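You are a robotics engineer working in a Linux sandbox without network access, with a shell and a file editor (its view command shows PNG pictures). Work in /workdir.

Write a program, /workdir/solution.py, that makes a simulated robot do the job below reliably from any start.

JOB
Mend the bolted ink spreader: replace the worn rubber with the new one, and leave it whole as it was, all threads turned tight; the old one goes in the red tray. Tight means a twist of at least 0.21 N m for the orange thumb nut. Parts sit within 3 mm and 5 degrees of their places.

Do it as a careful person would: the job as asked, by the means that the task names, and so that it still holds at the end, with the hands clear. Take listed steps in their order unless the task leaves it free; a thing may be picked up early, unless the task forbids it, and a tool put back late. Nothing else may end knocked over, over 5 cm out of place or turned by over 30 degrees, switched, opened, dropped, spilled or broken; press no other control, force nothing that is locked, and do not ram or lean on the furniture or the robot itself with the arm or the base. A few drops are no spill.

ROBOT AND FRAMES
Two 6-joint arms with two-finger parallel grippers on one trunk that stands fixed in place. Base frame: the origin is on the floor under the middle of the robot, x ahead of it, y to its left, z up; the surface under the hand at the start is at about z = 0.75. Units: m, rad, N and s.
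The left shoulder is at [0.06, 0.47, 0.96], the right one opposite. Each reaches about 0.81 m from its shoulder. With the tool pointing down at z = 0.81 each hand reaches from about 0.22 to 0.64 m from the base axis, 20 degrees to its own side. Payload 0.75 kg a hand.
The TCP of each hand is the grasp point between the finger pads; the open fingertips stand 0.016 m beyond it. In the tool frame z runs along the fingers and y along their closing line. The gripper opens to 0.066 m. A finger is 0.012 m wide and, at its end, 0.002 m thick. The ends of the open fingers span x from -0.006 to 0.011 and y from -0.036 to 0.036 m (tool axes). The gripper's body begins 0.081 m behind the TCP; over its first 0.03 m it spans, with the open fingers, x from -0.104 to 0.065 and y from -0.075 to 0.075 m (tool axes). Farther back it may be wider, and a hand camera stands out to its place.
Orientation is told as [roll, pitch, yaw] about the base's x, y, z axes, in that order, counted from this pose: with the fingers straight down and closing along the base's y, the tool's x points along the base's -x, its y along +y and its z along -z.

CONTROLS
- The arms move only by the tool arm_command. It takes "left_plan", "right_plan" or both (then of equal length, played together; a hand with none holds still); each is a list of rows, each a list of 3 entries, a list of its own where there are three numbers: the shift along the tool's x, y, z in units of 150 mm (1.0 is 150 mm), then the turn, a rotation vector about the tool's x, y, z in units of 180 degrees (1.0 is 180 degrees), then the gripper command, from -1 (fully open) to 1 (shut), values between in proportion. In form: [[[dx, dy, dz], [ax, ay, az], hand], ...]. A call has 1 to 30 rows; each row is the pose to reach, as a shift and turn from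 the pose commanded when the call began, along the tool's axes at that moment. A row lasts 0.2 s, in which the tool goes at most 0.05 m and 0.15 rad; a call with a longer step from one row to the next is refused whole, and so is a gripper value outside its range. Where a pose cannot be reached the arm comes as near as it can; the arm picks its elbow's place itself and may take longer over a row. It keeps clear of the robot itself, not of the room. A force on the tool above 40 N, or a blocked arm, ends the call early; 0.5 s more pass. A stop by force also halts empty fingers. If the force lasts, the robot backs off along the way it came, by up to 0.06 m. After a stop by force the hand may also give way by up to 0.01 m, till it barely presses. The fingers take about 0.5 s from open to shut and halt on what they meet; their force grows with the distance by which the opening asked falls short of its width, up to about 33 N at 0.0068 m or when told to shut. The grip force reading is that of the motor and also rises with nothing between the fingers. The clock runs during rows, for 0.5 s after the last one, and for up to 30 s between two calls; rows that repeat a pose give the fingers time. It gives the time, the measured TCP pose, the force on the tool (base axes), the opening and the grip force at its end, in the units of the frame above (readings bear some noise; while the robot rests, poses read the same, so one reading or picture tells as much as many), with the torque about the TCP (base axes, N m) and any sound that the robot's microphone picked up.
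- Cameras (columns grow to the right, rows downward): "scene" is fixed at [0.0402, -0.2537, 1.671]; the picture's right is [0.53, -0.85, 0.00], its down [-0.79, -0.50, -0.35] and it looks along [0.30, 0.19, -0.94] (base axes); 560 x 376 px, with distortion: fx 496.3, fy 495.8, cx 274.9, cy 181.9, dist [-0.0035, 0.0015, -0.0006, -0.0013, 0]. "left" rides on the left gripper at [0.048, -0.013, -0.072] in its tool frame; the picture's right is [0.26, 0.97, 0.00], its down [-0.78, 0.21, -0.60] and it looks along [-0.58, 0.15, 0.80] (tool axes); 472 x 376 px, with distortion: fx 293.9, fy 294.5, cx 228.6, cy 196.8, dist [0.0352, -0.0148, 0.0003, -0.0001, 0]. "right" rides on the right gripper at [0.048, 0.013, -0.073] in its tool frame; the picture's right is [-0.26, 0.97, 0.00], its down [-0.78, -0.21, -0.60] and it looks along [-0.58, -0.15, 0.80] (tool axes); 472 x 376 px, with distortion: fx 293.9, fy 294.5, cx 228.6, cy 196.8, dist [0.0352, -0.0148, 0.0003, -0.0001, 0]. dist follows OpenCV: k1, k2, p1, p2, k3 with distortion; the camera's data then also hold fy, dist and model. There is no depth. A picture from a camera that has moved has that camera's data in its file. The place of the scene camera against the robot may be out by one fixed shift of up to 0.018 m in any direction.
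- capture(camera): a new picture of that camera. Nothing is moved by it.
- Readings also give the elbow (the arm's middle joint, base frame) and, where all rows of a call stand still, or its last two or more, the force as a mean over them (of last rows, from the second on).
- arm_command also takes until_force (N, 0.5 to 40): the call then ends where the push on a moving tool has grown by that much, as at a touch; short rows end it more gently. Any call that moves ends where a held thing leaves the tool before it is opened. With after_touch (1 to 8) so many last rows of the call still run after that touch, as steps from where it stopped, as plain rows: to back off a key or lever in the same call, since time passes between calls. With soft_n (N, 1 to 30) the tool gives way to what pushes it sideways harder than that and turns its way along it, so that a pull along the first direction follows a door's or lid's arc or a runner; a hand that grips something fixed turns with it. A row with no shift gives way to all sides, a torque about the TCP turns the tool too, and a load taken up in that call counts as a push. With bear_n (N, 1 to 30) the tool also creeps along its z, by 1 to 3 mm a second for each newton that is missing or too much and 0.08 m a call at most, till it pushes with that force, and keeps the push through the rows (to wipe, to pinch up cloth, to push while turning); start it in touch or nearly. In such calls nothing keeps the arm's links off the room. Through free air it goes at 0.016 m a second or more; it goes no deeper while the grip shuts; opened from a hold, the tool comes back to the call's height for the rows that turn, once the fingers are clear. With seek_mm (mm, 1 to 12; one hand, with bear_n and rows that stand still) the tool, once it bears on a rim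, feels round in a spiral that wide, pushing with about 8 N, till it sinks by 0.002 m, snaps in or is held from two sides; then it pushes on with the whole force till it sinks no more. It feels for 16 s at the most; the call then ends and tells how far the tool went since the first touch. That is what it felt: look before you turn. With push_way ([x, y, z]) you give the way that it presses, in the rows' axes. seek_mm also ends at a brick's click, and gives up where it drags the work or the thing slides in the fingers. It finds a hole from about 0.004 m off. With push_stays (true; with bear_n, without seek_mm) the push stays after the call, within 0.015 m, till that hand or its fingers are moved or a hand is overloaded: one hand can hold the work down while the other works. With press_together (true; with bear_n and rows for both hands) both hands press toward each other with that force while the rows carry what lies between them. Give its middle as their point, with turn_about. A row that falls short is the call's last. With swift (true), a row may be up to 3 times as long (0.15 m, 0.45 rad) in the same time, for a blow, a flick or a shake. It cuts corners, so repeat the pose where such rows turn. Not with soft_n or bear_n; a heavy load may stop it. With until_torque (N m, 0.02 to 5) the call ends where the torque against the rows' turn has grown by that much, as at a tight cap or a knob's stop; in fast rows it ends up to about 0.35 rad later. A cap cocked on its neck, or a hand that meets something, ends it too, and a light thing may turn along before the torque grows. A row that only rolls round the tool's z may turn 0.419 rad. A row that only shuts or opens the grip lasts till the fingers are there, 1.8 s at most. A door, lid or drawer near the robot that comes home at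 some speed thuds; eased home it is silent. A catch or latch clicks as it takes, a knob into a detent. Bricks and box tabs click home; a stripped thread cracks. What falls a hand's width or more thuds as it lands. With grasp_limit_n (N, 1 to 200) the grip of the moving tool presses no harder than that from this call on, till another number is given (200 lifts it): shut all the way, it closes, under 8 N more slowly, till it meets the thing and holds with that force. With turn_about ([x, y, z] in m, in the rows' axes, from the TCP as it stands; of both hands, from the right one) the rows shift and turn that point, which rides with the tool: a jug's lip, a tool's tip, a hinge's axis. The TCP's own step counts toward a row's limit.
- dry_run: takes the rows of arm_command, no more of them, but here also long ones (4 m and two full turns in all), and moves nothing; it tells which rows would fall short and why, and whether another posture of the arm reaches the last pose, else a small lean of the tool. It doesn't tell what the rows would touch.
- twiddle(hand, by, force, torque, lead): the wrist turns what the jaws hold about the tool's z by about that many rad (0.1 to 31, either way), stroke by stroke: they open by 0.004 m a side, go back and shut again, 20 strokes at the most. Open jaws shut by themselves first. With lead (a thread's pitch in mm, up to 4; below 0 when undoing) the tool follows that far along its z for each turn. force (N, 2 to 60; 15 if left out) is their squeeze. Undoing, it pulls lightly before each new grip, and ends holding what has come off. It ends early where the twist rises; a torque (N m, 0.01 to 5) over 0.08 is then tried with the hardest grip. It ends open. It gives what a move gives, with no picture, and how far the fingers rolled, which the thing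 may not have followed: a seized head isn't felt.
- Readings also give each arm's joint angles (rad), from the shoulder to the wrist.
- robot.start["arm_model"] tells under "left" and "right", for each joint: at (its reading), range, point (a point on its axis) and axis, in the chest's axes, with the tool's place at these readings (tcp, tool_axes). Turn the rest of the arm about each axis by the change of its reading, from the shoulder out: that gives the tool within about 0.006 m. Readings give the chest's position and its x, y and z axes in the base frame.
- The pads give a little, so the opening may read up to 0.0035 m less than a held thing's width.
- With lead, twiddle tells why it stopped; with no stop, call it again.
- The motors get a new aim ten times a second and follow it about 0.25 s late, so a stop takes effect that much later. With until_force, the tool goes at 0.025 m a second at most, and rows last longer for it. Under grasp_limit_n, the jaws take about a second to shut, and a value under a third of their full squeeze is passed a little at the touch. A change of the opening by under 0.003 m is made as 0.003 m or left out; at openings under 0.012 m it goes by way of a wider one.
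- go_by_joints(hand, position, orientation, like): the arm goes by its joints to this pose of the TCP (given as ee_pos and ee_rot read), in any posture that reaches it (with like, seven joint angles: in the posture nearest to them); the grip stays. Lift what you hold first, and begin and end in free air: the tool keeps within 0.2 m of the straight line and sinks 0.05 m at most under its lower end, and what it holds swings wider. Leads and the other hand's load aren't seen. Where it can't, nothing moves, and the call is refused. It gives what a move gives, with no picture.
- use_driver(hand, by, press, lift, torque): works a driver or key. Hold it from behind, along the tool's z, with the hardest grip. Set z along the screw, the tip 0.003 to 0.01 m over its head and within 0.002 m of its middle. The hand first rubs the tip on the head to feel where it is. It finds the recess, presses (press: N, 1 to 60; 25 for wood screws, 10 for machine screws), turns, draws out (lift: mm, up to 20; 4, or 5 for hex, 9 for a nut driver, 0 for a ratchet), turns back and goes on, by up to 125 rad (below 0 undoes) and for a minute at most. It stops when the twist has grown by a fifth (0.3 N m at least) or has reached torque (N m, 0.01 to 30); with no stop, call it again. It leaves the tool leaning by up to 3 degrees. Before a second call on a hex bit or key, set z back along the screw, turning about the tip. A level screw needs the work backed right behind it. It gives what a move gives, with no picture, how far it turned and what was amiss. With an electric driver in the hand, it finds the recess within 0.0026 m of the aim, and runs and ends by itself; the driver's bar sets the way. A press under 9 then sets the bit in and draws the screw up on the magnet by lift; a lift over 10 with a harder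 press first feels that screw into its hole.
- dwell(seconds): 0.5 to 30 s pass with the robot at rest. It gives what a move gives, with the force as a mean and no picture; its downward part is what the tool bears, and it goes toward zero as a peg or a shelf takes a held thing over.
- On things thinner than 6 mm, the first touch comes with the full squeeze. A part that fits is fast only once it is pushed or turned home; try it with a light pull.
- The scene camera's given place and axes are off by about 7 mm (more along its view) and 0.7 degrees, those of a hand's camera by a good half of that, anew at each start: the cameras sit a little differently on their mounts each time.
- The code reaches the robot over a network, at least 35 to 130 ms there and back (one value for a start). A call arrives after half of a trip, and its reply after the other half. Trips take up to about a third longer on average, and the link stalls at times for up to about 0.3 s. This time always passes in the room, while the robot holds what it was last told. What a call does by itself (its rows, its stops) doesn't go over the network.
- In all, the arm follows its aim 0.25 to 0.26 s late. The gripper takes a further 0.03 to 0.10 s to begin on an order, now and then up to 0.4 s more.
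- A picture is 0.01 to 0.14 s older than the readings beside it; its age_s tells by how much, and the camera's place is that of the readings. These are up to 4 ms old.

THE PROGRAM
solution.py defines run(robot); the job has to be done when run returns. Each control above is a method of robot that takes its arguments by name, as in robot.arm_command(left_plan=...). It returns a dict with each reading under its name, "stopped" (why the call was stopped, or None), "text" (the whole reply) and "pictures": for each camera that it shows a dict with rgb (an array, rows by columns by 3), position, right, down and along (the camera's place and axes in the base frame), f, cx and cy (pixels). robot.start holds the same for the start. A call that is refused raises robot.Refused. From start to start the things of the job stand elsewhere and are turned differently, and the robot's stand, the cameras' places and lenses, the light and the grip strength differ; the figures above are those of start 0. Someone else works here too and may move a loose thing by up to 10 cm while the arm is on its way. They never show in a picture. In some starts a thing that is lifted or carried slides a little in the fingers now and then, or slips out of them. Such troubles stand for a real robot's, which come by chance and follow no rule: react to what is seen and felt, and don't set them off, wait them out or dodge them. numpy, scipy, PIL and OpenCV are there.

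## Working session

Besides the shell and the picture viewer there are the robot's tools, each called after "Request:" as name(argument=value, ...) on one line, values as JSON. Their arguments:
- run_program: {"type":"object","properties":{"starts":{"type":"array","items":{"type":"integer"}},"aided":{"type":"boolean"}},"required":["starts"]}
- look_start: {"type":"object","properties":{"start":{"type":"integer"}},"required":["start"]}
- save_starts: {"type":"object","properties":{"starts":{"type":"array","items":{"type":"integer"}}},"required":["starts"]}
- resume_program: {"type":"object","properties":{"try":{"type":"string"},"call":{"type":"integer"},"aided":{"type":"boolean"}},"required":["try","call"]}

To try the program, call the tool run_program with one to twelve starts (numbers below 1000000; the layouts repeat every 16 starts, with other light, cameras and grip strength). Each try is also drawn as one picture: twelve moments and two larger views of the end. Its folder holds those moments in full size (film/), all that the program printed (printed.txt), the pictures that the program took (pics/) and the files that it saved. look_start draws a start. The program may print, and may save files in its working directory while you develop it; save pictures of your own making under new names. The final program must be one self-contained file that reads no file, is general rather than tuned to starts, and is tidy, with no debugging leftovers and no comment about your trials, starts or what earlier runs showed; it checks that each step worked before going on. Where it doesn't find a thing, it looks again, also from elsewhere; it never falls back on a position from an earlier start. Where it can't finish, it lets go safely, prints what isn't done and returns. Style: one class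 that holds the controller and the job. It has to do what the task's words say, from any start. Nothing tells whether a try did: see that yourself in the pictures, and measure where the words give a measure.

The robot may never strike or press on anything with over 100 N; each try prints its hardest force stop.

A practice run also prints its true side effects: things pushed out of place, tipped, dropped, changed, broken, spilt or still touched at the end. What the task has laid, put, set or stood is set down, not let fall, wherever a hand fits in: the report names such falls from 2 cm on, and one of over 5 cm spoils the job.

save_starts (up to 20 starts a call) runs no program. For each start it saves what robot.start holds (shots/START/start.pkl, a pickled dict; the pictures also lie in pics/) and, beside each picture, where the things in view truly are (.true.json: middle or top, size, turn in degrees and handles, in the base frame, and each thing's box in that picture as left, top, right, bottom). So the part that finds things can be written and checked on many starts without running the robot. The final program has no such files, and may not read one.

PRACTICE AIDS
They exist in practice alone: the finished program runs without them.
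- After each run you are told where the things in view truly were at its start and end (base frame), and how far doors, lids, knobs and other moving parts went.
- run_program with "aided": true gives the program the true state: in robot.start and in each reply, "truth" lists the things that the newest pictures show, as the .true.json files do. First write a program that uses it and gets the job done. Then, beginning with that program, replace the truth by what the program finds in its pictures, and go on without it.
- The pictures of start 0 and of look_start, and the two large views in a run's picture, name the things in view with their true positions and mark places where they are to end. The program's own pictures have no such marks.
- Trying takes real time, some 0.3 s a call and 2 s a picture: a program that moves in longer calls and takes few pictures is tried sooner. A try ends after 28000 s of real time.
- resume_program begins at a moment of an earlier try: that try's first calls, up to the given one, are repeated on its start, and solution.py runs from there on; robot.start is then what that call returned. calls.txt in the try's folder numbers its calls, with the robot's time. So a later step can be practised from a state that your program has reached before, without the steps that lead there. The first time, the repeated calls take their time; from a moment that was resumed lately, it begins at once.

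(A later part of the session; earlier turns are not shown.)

```bash
cd /workdir; sed -n 1,420p solution.py
```

```text
"""Mend the bolted ink spreader: nut off, bar off, worn rubber to the red tray, new rubber on, bar on, nut tight.

Things are found by laying their edges on the cameras' pictures. Each arm's model is first fitted to views of the
spreader, every part is measured in the hand that holds it, and every step is checked and begun anew after a mishap.
"""
from types import SimpleNamespace

import cv2
import numpy as np
from scipy.optimize import least_squares
from scipy.spatial.transform import Rotation

MM = 0.001


# ---------------------------------------------------------------- geometry

def turn(vector):
    """Rotation matrix of a rotation vector."""
    return cv2.Rodrigues(np.array(vector, float))[0]


def turn_vector(matrix):
    """Rotation vector of a rotation matrix."""
    return Rotation.from_matrix(matrix).as_rotvec()


def pose(axes, place=(0, 0, 0)):
    result = np.eye(4)
    result[:3, :3] = axes
    result[:3, 3] = place
    return result


def shift(x=0.0, y=0.0, z=0.0):
    return pose(np.eye(3), (x, y, z))


def spin(x=0.0, y=0.0, z=0.0):
    return pose(turn((x, y, z)))


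def inverse(frame):
    return pose(frame[:3, :3].T, -frame[:3, :3].T @ frame[:3, 3])


def carry(frame, points):
    return np.asarray(points, float) @ frame[:3, :3].T + frame[:3, 3]


def gap(start, end):
    """Shift and turn from one pose to another, along the axes of the first."""
    step = inverse(start) @ end
    return np.r_[step[:3, 3], turn_vector(step[:3, :3])]


def nudged(frame, step):
    return frame @ pose(turn(step[3:]), step[:3])


def unit(vectors):
    vectors = np.asarray(vectors, float)
    return vectors / np.maximum(np.linalg.norm(vectors, axis=-1, keepdims=True), 1e-12)


def length(vector):
    return float(np.linalg.norm(vector))


def heading(frame):
    """Direction of a frame's x axis, seen from above."""
    return float(np.arctan2(frame[1, 0], frame[0, 0]))


# ---------------------------------------------------------------- pictures

def shading(rgb):
    """A picture's smoothed colours, their gradients and the level of brightness."""
    smooth = cv2.GaussianBlur(rgb, (0, 0), 0.8)
    return dict(smooth=smooth,
                slope_u=cv2.Sobel(smooth, cv2.CV_32F, 1, 0, scale=0.125),
                slope_v=cv2.Sobel(smooth, cv2.CV_32F, 0, 1, scale=0.125),
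                level=cv2.GaussianBlur(rgb.mean(2), (0, 0), 2.0) + 0.25 * float(rgb.mean()))


def make_view(picture):
    """A picture with its lens and its given place."""
    rgb = np.asarray(picture["rgb"], np.float32)[..., :3]
    axes = np.array([picture["right"], picture["down"], picture["along"]], float).T
    return SimpleNamespace(
        **shading(rgb),
        focal=np.array([picture["f"], picture.get("fy", picture["f"])], float),
        middle=np.array([picture["cx"], picture["cy"]], float),
        dist=np.array(picture.get("dist", np.zeros(5)), float),
        size=np.array(rgb.shape[1::-1]),
        camera=pose(Rotation.from_matrix(axes).as_matrix(), picture["position"]),
        covered=np.zeros(rgb.shape[:2], np.uint8), joints=None)


def project(view, points):
    """Pixels of points that are given in the camera's frame."""
    flat = points[..., :2] / np.maximum(points[..., 2:], 3 * MM)
    x, y = flat[..., 0], flat[..., 1]
    k1, k2, p1, p2, k3 = view.dist[:5]
    rr = np.minimum(x * x + y * y, 1.5)
    radial = 1 + rr * (k1 + rr * (k2 + rr * k3))
    bent = np.stack([x * radial + 2 * p1 * x * y + p2 * (rr + 2 * x * x),
                     y * radial + 2 * p2 * x * y + p1 * (rr + 2 * y * y)], -1)
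    return bent * view.focal + view.middle


def in_open_view(view, pixels, border=3):
    """Which pixels lie in the picture and are not covered by the hand or what it holds."""
    inside = ((pixels >= border) & (pixels <= view.size - 1 - border)).all(-1)
    index = np.clip(np.rint(pixels).astype(int), 0, view.size - 1)
    return inside & (view.covered[index[..., 1], index[..., 0]] == 0)


def cover(view, points, margin=3):
    """Mark a convex body, given by points in the camera's frame, as blocking the view."""
    pixels = np.rint(np.clip(project(view, points), -3e4, 3e4)).astype(np.int32)
    hull = cv2.convexHull(pixels)
    cv2.fillConvexPoly(view.covered, hull, 1)
    cv2.polylines(view.covered, [hull], True, 1, 2 * margin)


def sample(image, pixels):
    pixels = np.asarray(pixels, np.float32)
    return cv2.remap(image, pixels[..., 0], pixels[..., 1], cv2.INTER_CUBIC, borderMode=cv2.BORDER_REPLICATE)


def blocked(points, eye, boxes):
    """Which points are hidden from the eye by one of the boxes (x0, x1, y0, y1, z0, z1)."""
    way = eye - points
    way[np.abs(way) < 1e-9] = 1e-9
    hidden = np.zeros(len(points), bool)
    for box in boxes:
        first = (box[0::2] + 0.2 * MM - points) / way
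        second = (box[1::2] - 0.2 * MM - points) / way
        enter, leave = np.minimum(first, second).max(1), np.maximum(first, second).min(1)
        hidden |= (enter < leave) & (leave > 0) & (enter < 1)
    return hidden


def outline(view, shape, place):
    """A shape's unhidden edge points at a place in the camera's frame: points, pixels, normals."""
    eye = inverse(place)[:3, 3]
    edges = np.vstack([shape.edges] + [flanks(post, eye) for post in shape.posts])
    edges = skirt(edges, eye) if shape.plain else edges[~blocked(edges[:, :3], eye, shape.boxes)]
    pixels = project(view, carry(place, edges[:, :3]))
    along = unit(project(view, carry(place, edges[:, :3] + 0.1 * MM * edges[:, 3:6])) - pixels)
    return edges, pixels, np.c_[-along[:, 1], along[:, 0]]


def edge_peaks(view, pixels, normals, reach):
    """Offsets along each normal, and how clear an edge lies at each of them (0 to 1)."""
    offsets = np.arange(-reach - 1, reach + 1.01, 0.5)
    along = np.c_[normals[:, 1], -normals[:, 0]]
    spots = pixels[:, None] + offsets[None, :, None] * normals[:, None]
    slope_u, slope_v = (sum(sample(image, spots + side * along[:, None]) for side in (-1.2, 0, 1.2)) / 3
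                        for image in (view.slope_u, view.slope_v))
    across = np.linalg.norm(slope_u * normals[:, 0, None, None] + slope_v * normals[:, 1, None, None], axis=2)
    skew = np.linalg.norm(slope_u * along[:, 0, None, None] + slope_v * along[:, 1, None, None], axis=2)
    before, here, after = across[:, :-2], across[:, 1:-1], across[:, 2:]
    clear = (across - 1.5 * skew)[:, 1:-1] / sample(view.level, spots[:, 1:-1])
    clear = np.clip((clear - 0.012) / 0.05, 0, 1) ** 0.5 * ((here > before) & (here >= after))
    fine = 0.25 * (after - before) / np.maximum(2 * here - before - after, 1e-6)
    return offsets[1:-1] + np.clip(fine, -0.25, 0.25), clear


def refine(view, shape, place, expected, firmness, reaches=(6, 4, 3, 2, 1.5)):
    """Lay a shape's edges on the picture's; `firmness` weighs the pull toward the expected place.

    The fit's `match` is the part of the edges in open view that was found, its `share` the part of them all.
    """
    for reach in reaches:
        edges, pixels, normals = outline(view, shape, place)
        seen, total = in_open_view(view, pixels), edges[:, 6].sum()
        if seen.sum() < 12:
            return SimpleNamespace(place=place, match=0.0, count=0.0, share=0.0, firmness=firmness)
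        edges, pixels, normals = edges[seen], pixels[seen], normals[seen]
        offsets, clear = edge_peaks(view, pixels, normals, reach)
        effect = np.stack([((project(view, carry(nudged(place, 1e-5 * axis), edges[:, :3])) - pixels)
                            * normals).sum(1) / 1e-5 for axis in np.eye(6)], 1)
        away, step, rows = gap(expected, place), np.zeros(6), np.arange(len(edges))
        for spread in np.array([0.7, 0.5, 0.35, 0.3]) * reach:
            miss = offsets - (effect @ step)[:, None]
            liking = clear * np.exp(-0.5 * (miss / spread) ** 2)
            best = liking.argmax(1)
            weight = liking[rows, best] * edges[:, 6]
            known = effect.T @ (effect * weight[:, None]) / (0.6 + 0.15 * reach) ** 2
            pull = effect.T @ (weight * offsets[rows, best]) / (0.6 + 0.15 * reach) ** 2
            step = np.linalg.solve(known + firmness, pull - firmness @ away)
        place = nudged(place, step)
    hits = (clear * np.exp(-0.5 * (miss / 0.8) ** 2)).max(1) * edges[:, 6]
    return SimpleNamespace(place=place, match=hits.sum() / edges[:, 6].sum(), count=hits.sum(),
                           share=hits.sum() / total, firmness=known + firmness)


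def edge_maps(view):
    """Half-size maps of how clear an edge is, for each of twelve directions of its normal."""
    maps = []
    for angle in np.arange(12) * np.pi / 12:
        c, s = np.float32(np.cos(angle)), np.float32(np.sin(angle))
        across = np.linalg.norm(view.slope_u * c + view.slope_v * s, axis=2)
        skew = np.linalg.norm(view.slope_v * c - view.slope_u * s, axis=2)
        clear = np.clip(((across - 1.5 * skew) / view.level - 0.012) / 0.06, 0, 1)
        maps.append(cv2.GaussianBlur(cv2.dilate(clear, np.ones((3, 3))), (0, 0), 1.2) - 0.25)
    return maps


def tinted(rgb, tint):
    """Which pixels have a tint: hue and its leeway in degrees, least and most saturation.

    Where bright light clips the red, a warm hue may show more than twice as far toward yellow.
    """
    hsv = cv2.cvtColor(np.clip(rgb, 0, 255) / np.float32(255), cv2.COLOR_RGB2HSV)
    hue, leeway, least, most = tint
    off = (hsv[..., 0] - hue + 180) % 360 - 180
    yellowing = np.where(rgb[..., 0] > 245, 1.2 * hue, 0)
    return (off >= -leeway) & (off <= leeway + yellowing) & (hsv[..., 1] >= least) & (hsv[..., 1] <= most)


def silhouettes(view, tint):
    """A view in which nothing is left but the silhouettes of what has a tint."""
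    colour = cv2.cvtColor(np.float32([[[tint[0] % 360, 0.8, 200]]]), cv2.COLOR_HSV2RGB)
    rgb = np.where(tinted(view.smooth, tint)[..., None], colour, np.float32(90))
    return SimpleNamespace(**{**vars(view), **shading(rgb)})


def search(view, shape, guesses, span, keep):
    """Slide each guessed place over the picture by up to `span` pixels; the best few that differ."""
    half = int(span) // 2 + 1
    maps = np.array(edge_maps(view) + [tinted(view.smooth, shape.tint) - np.float32(0.5)]) * (view.covered == 0)
    maps = np.pad(maps[:, ::2, ::2], ((0, 0), (2 * half, 2 * half), (2 * half, 2 * half)))
    found = []
    for place in guesses:
        edges, pixels, normals = outline(view, shape, place)
        layers = np.rint(np.arctan2(normals[:, 1], normals[:, 0]) * 12 / np.pi).astype(int) % 12
        layers = np.r_[layers, np.full(len(shape.spots), 12)]
        weights = np.r_[edges[:, 6], np.full(len(shape.spots), 2.0)].astype(np.float32)
        corners = np.rint(np.vstack([pixels, project(view, carry(place, shape.spots))]) / 2).astype(int) + half
        near = ((corners >= 0) & (corners < np.array(maps.shape[:0:-1]) - 2 * half)).all(1)
        score = np.zeros((2 * half + 1, 2 * half + 1), np.float32)
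        for weight, layer, (column, row) in zip(weights[near], layers[near], corners[near]):
            score += weight * maps[layer, row:row + 2 * half + 1, column:column + 2 * half + 1]
        depth = np.median(carry(place, edges[:, :3])[:, 2])
        for _ in range(2):
            row, column = np.unravel_index(score.argmax(), score.shape)
            slide = 2 * (np.array([column, row]) - half) / view.focal * depth
            found.append((score[row, column], shift(*slide) @ place))
            score[max(row - 3, 0):row + 4, max(column - 3, 0):column + 4] = -1e9
    chosen = []
    for _, place in sorted(found, key=lambda item: -item[0]):
        if all(length(gap(place, other) / ([4 * MM] * 3 + [0.1] * 3)) > 1 for other in chosen):
            chosen.append(place)
        if len(chosen) == keep:
            break
    return chosen


def firm(place, angle):
    """Firmness of a belief that holds to about this distance and angle."""
    return np.diag(1.0 / np.r_[np.broadcast_to(place, 3), np.broadcast_to(angle, 3)] ** 2)


def square_on(view, frame, reach, cell):
    """The picture redrawn square-on to a frame's xy plane, around its origin."""
    count = int(reach / cell)
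    x, y = np.meshgrid(np.arange(-count, count + 1), np.arange(count, -count - 1, -1))
    points = carry(inverse(view.camera) @ frame, np.stack([x, y, 0 * x], -1) * cell)
    pixels = project(view, points)
    eye = carry(inverse(frame), view.camera[:3, 3]) / cell
    flat = make_view(dict(rgb=sample(view.smooth, pixels), position=view.camera[:3, 3], f=max(eye[2], 1.0),
                          right=frame[:3, 0], down=-frame[:3, 1], along=-frame[:3, 2],
                          cx=count + eye[0], cy=count - eye[1]))
    flat.covered = (~in_open_view(view, pixels) | (points[..., 2] < 0.02)).astype(np.uint8)
    return flat


def likely_places(view, shape, frame, doubt, keep):
    """A square-on view, and the likeliest places in it of a shape within `doubt` of a frame."""
    def range_of(limit, step):
        return np.arange(-round(limit / step), round(limit / step) + 1) * step

    radius = shape.radius
    cell = np.clip(radius / 75, 0.6 * MM, 1.5 * MM)
    flat = square_on(view, frame @ shift(z=shape.top), max(doubt[:2]) + radius + 0.01, cell)
    place, distance = inverse(flat.camera) @ frame, length(view.camera[:3, 3] - frame[:3, 3])
    guesses = [place @ shift(z=rise) @ spin(z=yaw) @ spin(x=pitch)
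               for rise in range_of(doubt[2], 4 * cell * distance / radius)
               for yaw in range_of(min(doubt[5], shape.headings / 2), min(6 * cell / radius, 0.13))
               for pitch in range_of(doubt[3], 15 * cell / radius)]
    return flat, search(flat, shape, guesses, max(doubt[:2]) / cell, keep)


def best_of(fits):
    return max((fit for fit in fits if fit), key=lambda fit: fit.count * fit.match, default=None)


def fit_near(view, shape, frame, doubt):
    """The shape's pose within `doubt` (shifts and turns along its axes) of a frame; None if it is not there."""
    doubt = np.r_[doubt[:5], max(doubt[5], 5 * MM / shape.radius)]
    least_match, least_share = (0.55, 0.15) if doubt[1] < 0.01 else (0.68, 0.3)
    least_match, least_tint = (0.8, 0.9) if shape.plain else (least_match, 0.5)
    flat, places = likely_places(view, shape, frame, doubt, 5)
    firmness, fits = firm(doubt[:3] / 2, doubt[3:] / 2), []
    for place in places:
        place = refine(flat, shape, place, inverse(flat.camera) @ frame, firmness, (6, 4, 3)).place
        fit = refine(view, shape, inverse(view.camera) @ flat.camera @ place, inverse(view.camera) @ frame, firmness)
        spots = project(view, carry(fit.place, shape.spots))
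        spots = spots[in_open_view(view, spots)]
        fit.frame, fit.joints = view.camera @ fit.place, view.joints
        fit.tint = tinted(sample(view.smooth, spots[None]), shape.tint).mean() if len(spots) else 0.0
        pinned = fit.firmness.diagonal()[:2].min() > (3.2 * MM) ** -2
        if (fit.match > least_match and fit.tint > least_tint and fit.share > least_share and pinned
                and np.all(np.abs(gap(frame, fit.frame)) < 2 * doubt)):
            fits.append(fit)
    return best_of(fits)


def fit_wide(view, shape, frame, doubt):
    """As fit_near, for a shape anywhere within 17 cm of a level frame and turned any way."""
    flat, places = likely_places(view, shape, frame, np.array([0.17, 0.17, 0, 0, 0, np.pi]), 6)
    return best_of(fit_near(view, shape, flat.camera @ place, doubt) for place in places)

# ---------------------------------------------------------------- shapes (sizes in mm)

def line(start, end, step=3.0, weight=1.0):
    """Edge points along a straight edge: place, direction, weight."""
    start, end = np.array(start, float), np.array(end, float)
    count = max(2, int(round(length(end - start) / step)))
    places = start + ((np.arange(count) + 0.5) / count)[:, None] * (end - start)
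    return np.c_[places * MM, np.tile(unit(end - start), (count, 1)), np.full(count, weight)]


def ring(x, y, z, radius, count=14, weight=1.0, lobe=0.0):
    """Edge points round a circle, which may bear eight lobes."""
    angle = np.arange(count)[:, None] * 2 * np.pi / count + [0, 1e-3]
    reach = radius + lobe * np.cos(8 * angle)
    places = np.stack([x + reach * np.cos(angle), y + reach * np.sin(angle), np.full(angle.shape, z)], -1)
    return np.c_[places[:, 0] * MM, unit(places[:, 1] - places[:, 0]), np.full(count, weight)]


def rim(x0, x1, y0, y1, z, step=3.0, weight=1.0):
    return np.vstack([line((x0, y, z), (x1, y, z), 0.67 * step, weight) for y in (y0, y1)]
                     + [line((x, y0, z), (x, y1, z), step, weight) for x in (x0, x1)])


def flanks(post, eye):
    """The two lines that bound an upright post (x, y, radius, bottom, top) as the eye sees it."""
    x, y, radius, bottom, top = post
    dx, dy = radius * unit(eye[:2] / MM - (x, y))
    return np.vstack([line((x - side * dy, y + side * dx, bottom), (x - side * dy, y + side * dx, top), 1.5)
                      for side in (1, -1)])


def skirt(edges, eye):
    """The silhouette of a box with this rim: where the eye sees a wall from outside, it is that wall's foot."""
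    outward = np.sign(edges[:, :2]) * (edges[:, 3:5] == 0)
    outside = ((eye[:2] - edges[:, :2]) * outward).sum(1) > 0
    edges[outside, 2] = 2 * MM
    return edges


def patch(xs, ys, z):
    """A grid of points on a level face."""
    return np.array([(x, y, z) for x in xs for y in ys], float)


def shape_of(edges, boxes=(), posts=(), spots=(), marks=(), tint=None, top=0, headings=2 * np.pi, plain=False):
    """A thing's looks: edges, boxes that hide them, posts, spots of one tint, and marks to keep in view.

    It is searched for over a span of headings. A plain thing is known by the silhouette of its tint alone.
    """
    edges = np.vstack(edges)
    return SimpleNamespace(edges=edges, boxes=np.array(boxes, float).reshape(-1, 6) * MM, posts=posts,
                           spots=np.array(spots, float).reshape(-1, 3) * MM, marks=np.array(marks, float) * MM,
                           tint=tint or (0, 180, 0, 1), top=top * MM, headings=headings, plain=plain,
                           radius=np.linalg.norm(edges[:, :2], axis=1).max())


def finger_shape(width):
    """The edges of both fingertips in the tool's frame."""
    edges = []
    for side in (1, -1):
        y = width / 2 / MM
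        edges += [line((8.85, side * y, 16), (-1, side * y, 16), 1.2),
                  line((-1, side * y, 16), (-17.3, side * (y + 4.5), -29), 3.0),
                  line((8.85, side * (y + 2), 16), (13.6, side * (y + 12.3), -8), 1.9)]
    return shape_of(edges)


def finger_bodies(width):
    """Points on the outside of each finger, in the tool's frame."""
    y = width / 2 / MM
    return [np.array([(x, side * (y + out), 16 - up) for up in (0, 10, 24, 45, 70)
                      for x in (-1 - 0.37 * up, 8.85 + 0.22 * up) for out in (0.08 * up, 2 + 0.45 * up)]) * MM
            for side in (1, -1)]


GREEN, OCHRE, ORANGE, RED = (125, 45, 0.18, 1), (36, 26, 0.18, 1), (20, 16, 0.3, 1), (3, 13, 0.28, 1)
STEEL = (0, 180, 0, 0.35)
PINS = (-48, 48)
STUD_TOP = 54.5 * MM
NUT_HOME, NUT_FREE = 44 * MM, 49.3 * MM  # the nut's underside when screwed down, and when it only stands on the stud


def slab_shape(width, height, holes_at, tint, headings):
    """The bar or a rubber: 140 mm along y, with three holes at each x of `holes_at`."""
    half = width / 2
    return shape_of([rim(-half, half, -70, 70, height)]
                    + [ring(x, y, height, 3.75, weight=2) for x in holes_at for y in (0,) + PINS],
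                    [(-half, half, -70, 70, 0, height)],
                    spots=patch(np.linspace(4 - half, half - 4, 4), (-62, -36, -24, -12, 12, 24, 36, 62), height),
                    marks=patch((-half, 0, half), (-70, -35, 0, 35, 70), height),
                    tint=tint, top=height, headings=headings)


def squeezed(rubber, width):
```

```bash
cd /workdir; sed -n 420,900p solution.py
```

```text
def squeezed(rubber, width):
    """A rubber's shape as a grip narrows it."""
    return SimpleNamespace(**{**vars(rubber), "edges": rubber.edges * np.r_[width / 0.046, np.ones(6)]})


def nut_shape():
    return shape_of([ring(0, 0, z, 13.45, 48, lobe=0.6) for z in (4, 16)] + [ring(0, 0, 16, 3.3, weight=2)],
                    [(-x, x, -y, y, 0, 15.9) for x, y in ((12.2, 4), (4, 12.2), (9.4, 9.4))],
                    spots=patch((-8, -5, 5, 8), (-7, -2, 2, 7), 16), marks=patch((-20, 0, 20), (-20, 0, 20), 16),
                    tint=ORANGE, top=16, headings=np.pi / 4)


def tray_shape():
    return shape_of([line((-81, y, 28), (81, y, 28), 4) for y in (-60, 60)]
                    + [line((x, -46, 28), (x, 46, 28), 4) for x in (-95, 95)],
                    spots=np.vstack([patch(np.linspace(-80, 80, 13), (-54, 54), 28),
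                                     patch((-89, 89), np.linspace(-42, 42, 7), 28)]),
                    marks=np.vstack([patch((-80, -40, 0, 40, 80), (-60, 60), 28), patch((-95, 95), (-45, 0, 45), 28)]),
                    tint=RED, top=28, headings=np.pi, plain=True)


def spreader_shape(layers):
    """The handle with this many of rubber, bar and nut on it; the origin is on the table under the stud."""
    top = (25, 34, 44, 44)[layers]
    edges = [line((-14 if layers == 0 else 12, y, 25), (35, y, 25), 2) for y in (-70, 70)]
    edges += [ring(0, y, 46.3, 1.6, 10) for y in PINS]
    edges += [ring(0, 0, 54.4, 1.9, 10) if layers < 3 else ring(0, 0, 60, 3.3, weight=2)]
    edges += [rim(-34, 12, -70, 70, 34) if layers == 1 else line((-34, -70, 34), (-34, 70, 34)) if layers
              else line((-13.8, -70, 25), (-13.8, 70, 25))]
    if layers > 1:
        edges += [rim(-12, 12, -70, 70, 44)] + [ring(0, y, 44, 3.8) for y in PINS]
        edges += [line((-34, y, 34), (-12, y, 34), 2) for y in (-70, 70)]
    boxes = [(37, 75, -69, 69, 25, 40), (-34, 12, -70, 70, 25, 34), (-12, 12, -70, 70, 34, 44),
             (-14, 14, -14, 14, 44, 59.9)]
    posts = [(0, y, 2.95, top + 1, 43) for y in PINS if layers < 2] + [(0, 0, 2.95, top + 1, 52)] * (layers < 3)
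    marks = [patch((-4, 4), (-4, 4), 54), patch((-4, 4), (-4, 4), top), patch((-4, 4), PINS, 46),
             patch((-4, 4), PINS, top), patch((-12, 12, 30), (-70, 70), top)]
    spots = [patch((46, 56, 66), np.linspace(-60, 60, 8), 41), patch((25,), np.linspace(-60, 60, 8), 25)]
    return shape_of(edges, boxes[:layers + 1], posts, np.vstack(spots), np.vstack(marks), OCHRE, top, np.pi)


JIG_SOLIDS = ([(-50, 90, -100, 100, 0, 12), (-22, 84, -78, 78, 0, 24), (36, 76, -70, 70, 0, 41), (-8, 8, -8, 8, 0, 58)]
              + [(-8, 8, y - 8, y + 8, 0, 50) for y in PINS])
OFF_BENCH = [(-400, -156, -700, 700, -50, 90)]  # beyond the bench's front edge, where the robot's body may be
TRAY_SOLIDS = [(-95, 95, y, y + 10, 0, 29) for y in (-62, 52)] + [(x, x + 10, -60, 60, 0, 29) for x in (-97, 87)]


def make_thing(name, shape, size=(0, 0, 0), tips=1.5, opening=66, sway=(3, 8, 8, 250, 60, 50), solids=None):
    """A thing of the job: its size, the fingertips' height and opening at it, and how far it may sway in them."""
    half = np.array(size) / 2
    solids = np.array(solids or [(-half[0], half[0], -half[1], half[1], 0, size[2])]) * MM
    return SimpleNamespace(name=name, shape=shape, frame=None, sure=False, width=size[0] * MM, tips=tips * MM,
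                           opening=opening * MM, sway=np.array(sway) * MM, solids=solids, failed=[], rest=None,
                           most_doubt=np.inf, well_seen=0.48,
                           corners=np.vstack([patch(half[0] * np.array([-1, 1]), half[1] * np.array([-1, 1]), z)
                                              for z in (0, size[2])]) * MM)


def finger_sweep(part):
    """Points in the room that the fingers pass through as they close on a part, in the tool's frame."""
    return np.array([(x, side * y, 16 - up) for side in (1, -1) for up in (0, 8, 16, 24, 32)
                     for x in np.linspace(-1 - 0.37 * up, 8.85 + 0.22 * up, 4)
                     for y in np.linspace(part.width / 2 / MM, part.opening / 2 / MM + 3.5 + 0.45 * up, 4)]) * MM


def intrusion(points, thing):
    """How deep the deepest of the points lies in a thing; depth under its top counts threefold."""
    local = carry(inverse(thing.frame), points)[:, None]
    depths = np.minimum(local - thing.solids[:, 0::2], thing.solids[:, 1::2] - local) * [1, 1, 3]
    return max(0.0, depths.min(2).max())


def make_goal(base, places, leeway, limit=np.inf):
    """Places on a base where a part may end, the leeway (mm and mrad) and the dearest grip allowed."""
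    return SimpleNamespace(base=base, places=places, leeway=np.array(leeway) * MM, limit=limit)


def turns_of(place, count):
    """The places in which a part of this symmetry lies alike."""
    return [place @ spin(z=2 * np.pi * i / count) for i in range(count)]


# ---------------------------------------------------------------- arm model

TABLE = 0.75
DOWNWARD = pose(np.diag([-1.0, 1.0, -1.0]))                 # the tool at roll, pitch and yaw zero
BENCH = shift(0.36, 0, TABLE)                               # the middle of the bench in front of the robot
RAMP_SLACK = np.array([3.0, 4.0, 6.5, 2.5, 3.5, 2.5]) * MM  # half the dead band of each joint in a ramp, rad
STEP_SLACK = np.array([2.0, 3.0, 3.0, 1.5, 0.5, 1.5]) * MM  # the same in a single short step
REACH_SLACK = np.array([0, 21.0, 0, 0, 0, 0]) * MM          # its growth with each metre of reach
BEARING = np.array([0, 23.0, 0, 0, 0, 0]) * MM              # leads the shoulder past its dead band to a light push


def make_arm(start, side):
    """Kinematics and state of one arm."""
    model = start["arm_model"][side]
    used = [i for i, axis in enumerate(model["axis"]) if length(axis) > 0.5]
    chest = pose(Rotation.from_matrix(np.array(start["chest axes"]).T).as_matrix(), start["chest position"])
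    return SimpleNamespace(
        side=side, used=used,
        at=np.array(model["at"])[used],
        limits=np.array(model["range"])[used],
        axes=unit(np.array(model["axis"])[used] @ chest[:3, :3].T),
        points=carry(chest, np.array(model["point"])[used]),
        rest=chest @ pose(Rotation.from_matrix(np.array(model["tool_axes"]).T).as_matrix(), model["tcp"]),
        handed=np.sign(np.dot(model["axis"][used[-1]], model["tool_axes"][2])),
        base=inverse(BENCH), offsets=np.zeros(6), grip=-1.0, fingers=None, mount=None, view=None,
        held=None, hold=None, goal=None, misses=0)


def forward(arm, joints, base=np.eye(4)):
    """The tool's pose at these joint angles, and its Jacobian."""
    frame, axes, points = base, [], []
    for axis, point, angle in zip(arm.axes, arm.points, joints - arm.at):
        axes.append(frame[:3, :3] @ axis)
        points.append(frame[:3, :3] @ point + frame[:3, 3])
        rotation = turn(axis * angle)
        frame = frame @ pose(rotation, point - rotation @ point)
    frame = frame @ arm.rest
    return frame, np.vstack([np.cross(axes, frame[:3, 3] - np.array(points)).T, np.array(axes).T])


def true_forward(arm, joints):
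    """As forward, in the spreader's frame and with the offsets of the joints' readings allowed for."""
    return forward(arm, joints + arm.offsets, arm.base)


def base_gap(start, end):
    """Shift and turn from one pose to another, along the room's axes."""
    return np.r_[end[:3, 3] - start[:3, 3], turn_vector(end[:3, :3] @ start[:3, :3].T)]


def solve_joints(arm, target, joints):
    """Joint readings near the given ones that put the tool at the target; None if there are none."""
    joints = joints.copy()
    for _ in range(40):
        frame, jacobian = true_forward(arm, joints)
        error = base_gap(frame, target)
        if length(error) < 2e-5:
            return joints
        step = np.linalg.solve(jacobian.T @ jacobian + 1e-5 * np.eye(6), jacobian.T @ error)
        joints += step * min(1.0, 0.4 / np.abs(step).max())
        joints[2] = max(joints[2], arm.limits[2, 0])
    return None


def wrapped(angle):
    return (angle + np.pi) % (2 * np.pi) - np.pi


def hand_pose(x, y, z, yaw):
    """The tool pointing straight down."""
    return shift(x, y, z) @ spin(z=yaw) @ DOWNWARD


def levelled(frame, height=0.0):
    return shift(*frame[:2, 3], height) @ spin(z=heading(frame))


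def shoulder_span(arm, point):
    """How far a point lies from the arm's shoulder."""
    return length(point - carry(arm.base, arm.points[1]))


def within_reach(arm, target):
    """Whether a pose of the tool is reached with some room to spare in every joint."""
    if shoulder_span(arm, carry(target, (0, 0, -0.2))) > 0.61:
        return False
    joints = solve_joints(arm, target, np.array([0.6, 0.4, 1.6, 0.0, 1.2, 0.0]))
    if joints is None:
        return False
    joints[5] = wrapped(joints[5])
    spare = np.minimum(joints - arm.limits[:, 0], arm.limits[:, 1] - joints)
    return bool(np.all(spare > [0.1, 0.06, 0.45, 0.1, 0.1, 0.15]))


def over_bench(arm, target):
    """Whether a pose is over the middle of the bench, and not cramped against the robot."""
    x, y, _ = carry(inverse(arm.base), target[:3, 3])
    return abs(target[1, 3]) < 0.42 and abs(y) < 0.48 and x > 0.23 and length((x, y) - arm.points[1, :2]) > 0.23


def leaflet_overlap(target):
    """How far the hand would reach into the room kept for the leaflet that leans behind the jig."""
    body = [(-104, 0, -81), (65, 0, -81), (0, 75, -81), (0, -75, -81), (-70, 55, -81), (-70, -55, -81),
            (50, 55, -81), (50, -55, -81), (0, 40, 16), (0, -40, 16)]
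    x, y, z = carry(target, np.array(body) * MM).T
    return max(0.0, np.minimum(x - 0.095 - 0.36 * z, 0.24 - np.abs(y + 0.03)).max())


def calibrate(arm, sightings):
    """Fit joint offsets, camera mount and base to sightings of the spreader; returns the worst misfit."""
    first = true_forward(arm, sightings[0].joints)[0] @ arm.mount @ sightings[0].place
    play = np.linalg.inv(firm(0.3 * MM, 0.002))
    roots = [np.linalg.cholesky(np.linalg.inv(np.linalg.inv(fit.firmness) + play)).T for fit in sightings]
    finger_root = np.linalg.cholesky(arm.fingers.firmness).T
    table = arm.base[2, 3] + TABLE

    def misfit(guess):
        mount, thing = inverse(nudged(arm.fingers.place, guess[6:12])), nudged(first, guess[12:])
        parts = [root @ gap(fit.place, inverse(forward(arm, fit.joints + guess[:6], arm.base)[0] @ mount) @ thing)
                 for fit, root in zip(sightings, roots)]
        return np.concatenate(parts + [guess[:6] / [0.02, 0.02, 0.02, 0.05, 0.05, 0.05], finger_root @ guess[6:12],
                                       thing[2, :2] / 0.002, [(thing[2, 3] - table) / (4 * MM)]])

    result = least_squares(misfit, np.r_[arm.offsets, np.zeros(12)], x_scale=0.01, loss="soft_l1", f_scale=2.0)
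    thing = nudged(first, result.x[12:])
    arm.offsets, arm.mount = result.x[:6], inverse(nudged(arm.fingers.place, result.x[6:12]))
    arm.base = inverse(levelled(thing, thing[2, 3])) @ arm.base
    return np.abs(result.fun).max()


# ---------------------------------------------------------------- the job

CLEAR = 0.068                                                 # height that passes over everything at the jig
CLOSE = np.array([6 * MM, 6 * MM, 5 * MM, 0.02, 0.02, 0.05])  # doubts about a thing's pose
NEAR = np.array([0.012, 0.012, 0.012, 0.12, 0.1, 0.12])
LOOSE = np.array([0.015, 0.015, 0.02, 0.25, 0.3, 0.12])
LEVEL = np.array([1, 1, 4 * MM, 0.02, 0.02, 1])
UPRIGHT = np.array([1, 1, 1, 1, 0.02, 1])
IN_JIG = np.array([5 * MM, 5 * MM, 2 * MM, 0.012, 0.012, 0.04])
SEATED = np.array([3.5 * MM, 3.5 * MM, 3 * MM, 0.045, 0.09, 0.045])
BENCH_FRONT = -0.17
BENCH_SPOTS = [(0.0, 0.0), (0.0, 0.25), (0.0, -0.25), (0.0, 0.45), (0.0, -0.45)]
SWING = 2.75                                                  # the wrist's roll to either side in a stroke
PITCH = 1 * MM
SNUG, TIGHT = 0.1, 0.4                                        # torque readings, N m; they include the wrist's friction


class Trouble(Exception):
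    """A step did not work."""


class SpreaderRepair:
    """Arm control, perception and the job. Poses are in the spreader's frame: x away from the robot, z up."""

    def __init__(self, robot):
        self.robot = robot
        self.readings = dict(robot.start)
        self.arms = {side: make_arm(robot.start, side) for side in ("left", "right")}
        self.main = self.working = None
        self.spreader = make_thing("spreader", spreader_shape(3), solids=JIG_SOLIDS + OFF_BENCH)
        self.handle = make_thing("handle", None, (40, 140, 16), 6, 52)
        self.tray = make_thing("red tray", tray_shape(), solids=TRAY_SOLIDS)
        self.nut = make_thing("thumb nut", nut_shape(), (27, 27, 16), 3, 44, (3, 6, 8, 100, 100, 400))
        self.bar = make_thing("clamp bar", slab_shape(24, 10, [0], STEEL, np.pi), (24, 140, 10), opening=40)
        self.bar_on_edge = make_thing("clamp bar", slab_shape(10, 24, [], STEEL, np.pi), (10, 140, 24), 17.5, 24,
                                      (2, 4, 2, 25, 20, 30))
        self.worn, self.new = (make_thing(name, slab_shape(46, 9, [11], tint, 2 * np.pi), (46, 140, 9), opening=62)
                               for name, tint in (("worn rubber", OCHRE), ("new rubber", GREEN)))
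        self.tray.most_doubt, self.bar_on_edge.most_doubt, self.bar_on_edge.well_seen = LEVEL, UPRIGHT, 0.9

    # ------------------------------------------------------------ readings

    def call(self, control, **arguments):
        reply = getattr(self.robot, control)(**arguments)
        self.readings.update(reply)
        return reply

    def reading(self, arm, name):
        return np.array(self.readings[f"{arm.side}_{name}"], float)

    def width(self, arm):
        return float(self.reading(arm, "grip_width"))

    def read_pose(self, arm):
        axes = Rotation.from_euler("xyz", self.reading(arm, "ee_rot")).as_matrix()
        return pose(axes @ DOWNWARD[:3, :3], self.reading(arm, "ee_pos"))

    def joints(self, arm):
        """The joint readings, sharpened by the pose reading."""
        joints = self.reading(arm, "joint angles")[arm.used]
        frame, jacobian = forward(arm, joints)
        weights = 1 / np.repeat([0.2 * MM, 0.6 * MM], 3)
        matrix = np.vstack([jacobian * weights[:, None], np.eye(6) / (0.6 * MM)])
        error = np.r_[base_gap(frame, self.read_pose(arm)) * weights, np.zeros(6)]
        return joints + np.linalg.lstsq(matrix, error, rcond=None)[0]

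    def tool(self, arm):
        return true_forward(arm, self.joints(arm))[0]

    def twist(self, arm):
        """The torque against tightening."""
        return float(self.reading(arm, "torque")[2])

    def wrist(self, arm):
        """The wrist's roll about the tool's z."""
        return arm.handed * self.joints(arm)[5]

    # ------------------------------------------------------------ motion

    def command(self, arm, steps, **options):
        """Play steps (shift and turn along the tool's axes) from the pose last commanded."""
        rows = [[(step[:3] / 0.15).tolist(), (step[3:] / np.pi).tolist(), arm.grip] for step in steps]
        stopped = self.call("arm_command", **{f"{arm.side}_plan": rows}, **options)["stopped"]
        if stopped and "until_torque" not in options:
            raise Trouble(f"the {arm.side} arm was stopped: {stopped}")
        return stopped

    def path_to(self, arm, target, stride):
        """Joint readings along a straight line to the target, the wrist turning the way that it can."""
        joints, start = self.joints(arm), self.tool(arm)
        end = solve_joints(arm, target, joints)
        if end is None:
            raise Trouble(f"a place is out of the {arm.side} arm's reach")
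        roll = arm.handed * (wrapped(end[5]) - joints[5])
        way = base_gap(start, target @ spin(z=-roll))
        count = int(max(1, np.ceil(length(way[:3]) / stride), np.ceil((length(way[3:]) + abs(roll)) / 0.12)))
        path = []
        for part in np.arange(1, count + 1) / count:
            between = pose(turn(part * way[3:]) @ start[:3, :3], start[:3, 3] + part * way[:3]) @ spin(z=part * roll)
            joints = solve_joints(arm, between, joints)
            if joints is None:
                raise Trouble(f"a path leaves the {arm.side} arm's reach")
            path.append(joints)
        return path

    def follow(self, arm, path):
        """Lead the joints through a path, each a dead band ahead of where it is to be, then ease off."""
        last = self.joints(arm)
        origin, aims = forward(arm, last)[0], []
        reach = length((forward(arm, path[-1])[0][:3, 3] - arm.points[1])[:2])
        slack = (RAMP_SLACK if len(path) > 2 else STEP_SLACK) + reach * REACH_SLACK
        for joints in path:
            aims.append(joints + slack * np.clip((joints - last) * len(path) / (1.5 * MM), -1, 1))
            last = joints
        aims += [aims[-1], aims[-1], path[-1]]
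        self.command(arm, [gap(origin, forward(arm, aim)[0]) for aim in aims])

    def move(self, arm, target, stride=0.03):
        for _ in range(5):
            path = self.path_to(arm, target, stride)
            self.follow(arm, path[:24])
            if len(path) <= 24:
                return

    def settle(self, arm, target, aside=0.6 * MM, height=1.2 * MM, tries=6):
        """Inch onto a target, leaving small errors to the light joints; gives up if something is in the way."""
        scale, pressed = np.array([aside, aside, height, 0.012, 0.012, 0.007]), 0.0
        for attempt in range(tries):
            joints = self.joints(arm)
            frame, jacobian = true_forward(arm, joints)
            error = base_gap(frame, target) / scale
            pressed += error[2] * height
            if length(error[:2]) < 1 and np.abs(error[2:]).max() < 1 or attempt and pressed < -0.012:
                return
            matrix = np.vstack([jacobian / scale[:, None], np.diag([1, 2, 1, 0.5, 0.5, 0.3]) / 0.03])
            step = np.linalg.lstsq(matrix, np.r_[error, np.zeros(6)], rcond=None)[0]
            self.follow(arm, [joints + 0.8 * step * min(1.0, 0.03 / np.abs(step).max())])

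    def creep(self, arm, target, way):
        """Go along a way to the target in short steps that mend sideways errors; stops where it is blocked."""
        left = count = int(max(1, round(length(way) / (3.5 * MM))))
        halts, lagging = 4 * (way[2] < 0), False
        while left:
            joints = self.joints(arm)
            frame, jacobian = true_forward(arm, joints)
            step = 0.6 * base_gap(frame, shift(*-way * left / count) @ target)
            lagged, lagging = lagging, step[2] < -0.6 * 5.5 * MM
            if lagged and lagging:
                return
            if lagging:
                step[2] = -2 * MM
            elif halts and count - left < 3 and length(step[:2]) > 0.6 * 1.1 * MM:
                step[2], halts = max(step[2], 0), halts - 1
            else:
                step[:3], left = step[:3] + way / count, left - 1
            self.follow(arm, [joints + np.linalg.solve(jacobian, step)])

    def roll(self, arm, angle, pace=0.41, **options):
        """Turn the wrist alone."""
        count = max(1, int(np.ceil(abs(angle) / pace)))
        return self.command(arm, [np.r_[np.zeros(5), angle * (i + 1) / count] for i in range(count)], **options)

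    def bear(self, arm, sign):
        """Begin (+1) or cease (-1) to bear lightly on what the hand grips, with the shoulder alone."""
        joints = self.joints(arm)
        frame, jacobian = forward(arm, joints)
        lean = -sign * np.sign(jacobian[2, 1]) * BEARING
        self.command(arm, [gap(frame, forward(arm, joints + part * lean)[0]) for part in (1 / 3, 2 / 3, 1)])

    def open_to(self, arm, width):
        arm.held, arm.grip = None, float(np.clip(1 - 2 * width / 0.066, -1, 1))
        self.command(arm, [np.zeros(6)] * 3)

    def shut(self, arm, force=200):
        arm.grip = 1.0
        self.command(arm, [np.zeros(6)] * 3, grasp_limit_n=force)

    def raised(self, arm, target, height=CLEAR):
        """The target, lifted as far as needed for the fingertips and their load to be at this height."""
        points = np.array([(0, 0.033, 0.016), (0, -0.033, 0.016)])
        if arm.held:
            points = np.vstack([points, carry(arm.hold, arm.held.corners)])
        return shift(z=max(0.0, height - carry(target, points)[:, 2].min())) @ target

    def draw_off(self, arm):
        """If the held part is on the posts, draw it up off them.

        The hand bears a little away from the robot: a handle dragged up that way falls back into its jig.
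        """
        x, y, z = (inverse(self.spreader.frame) @ self.tool(arm) @ arm.hold)[:3, 3]
        if abs(x + 5 * MM) < 0.012 and abs(y) < 8 * MM and z < STUD_TOP:
            way = self.spreader.frame[:3, 2] * (STUD_TOP + 2 * MM - z)
            self.creep(arm, shift(*way) @ shift(x=1 * MM) @ self.tool(arm), way)

    def rise(self, arm):
        """Go straight up till the hand and its load clear the bench."""
        if arm.held:
            self.draw_off(arm)
        target = self.raised(arm, self.tool(arm))
        for _ in range(3):
            if target[2, 3] - self.tool(arm)[2, 3] > 4 * MM:
                self.move(arm, shift(z=2 * MM) @ target, 8 * MM if arm.held else 0.015)

    def travel(self, arm, target):
        """Go over the top of things to above the target, the other arm out of the way."""
        if self.working is not arm:
            self.park(self.other(arm))
            self.working = arm
        self.rise(arm)
        self.move(arm, self.raised(arm, target))

    def other(self, arm):
        return self.arms["right" if arm.side == "left" else "left"]

    def park(self, arm):
        sign = 1 if arm.side == "left" else -1
        self.rise(arm)
        self.move(arm, arm.base @ hand_pose(0.3, 0.44 * sign, TABLE + 0.24, -0.5 * sign), 0.04)

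    # ------------------------------------------------------------ looking

    def view_of(self, arm, picture):
        """A hand camera's picture, with the camera's true place and the fingers masked out."""
        view = make_view(picture)
        if arm.fingers is None or arm.fingers.match < 0.85 and not arm.held:
            given, shape = inverse(view.camera) @ self.read_pose(arm), finger_shape(self.width(arm))
            guesses = search(view, shape, [shift(z=depth * MM) @ given for depth in (-6, 0, 6)], 40, 5)
            fit = max((refine(view, shape, guess, given, firm(4 * MM, 0.005)) for guess in guesses),
                      key=lambda found: found.match)
            if arm.fingers is None or fit.match > arm.fingers.match:
                arm.fingers, arm.mount = fit, inverse(fit.place)
        view.joints, view.camera, arm.view = self.joints(arm), self.tool(arm) @ arm.mount, view
        for body in finger_bodies(self.width(arm)):
            cover(view, carry(inverse(arm.mount), body))
        return view

    def look(self, arm):
        """Take a picture; what the hand holds is measured in it and then masked out."""
        view = self.view_of(arm, self.call("capture", camera=arm.side)["pictures"][arm.side])
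        if arm.held:
            shape = arm.held.shape
            if arm.held is self.worn or arm.held is self.new:
                shape = squeezed(shape, self.width(arm) + 0.6 * MM)
            view.held = fit_near(view, shape, self.tool(arm) @ arm.hold, arm.held.sway)
            if view.held:
                arm.hold = arm.mount @ view.held.place
            cover(view, carry(inverse(arm.mount) @ arm.hold, arm.held.corners))
        return view

    def sight(self, thing, view, doubt, around=None):
        """Find a thing in a view: where it was, or else anywhere round a spot."""
        fits, most = [], thing.most_doubt
        if thing is self.tray:
            view = silhouettes(view, RED)
        if thing.frame is not None:
            fits.append(fit_near(view, thing.shape, thing.frame, np.minimum(doubt, most))
                        or doubt[0] > CLOSE[0] and fit_near(view, thing.shape, thing.frame, CLOSE))
        if around is not None and not any(fit and fit.match > 0.85 for fit in fits):
            heights = (0.0,) if thing is self.spreader or thing is self.tray else (0.008, 0.035)
            fits += [fit_wide(view, thing.shape, shift(*around, height), np.minimum(LOOSE, most)) for height in heights]
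        fit = best_of(fit for fit in fits if fit and self.may_lie_at(thing, fit.frame))
        if fit:
            thing.frame, thing.sure = levelled(fit.frame) if thing is self.tray else fit.frame, True
        return fit

    def may_lie_at(self, thing, frame):
        """Whether a place is on the bench, and not among the leaflet's drawings behind the jig."""
        x, y, z = frame[:3, 3]
        drawn = thing is not self.spreader and x > 0.11 and abs(y + 0.03) < 0.2
```

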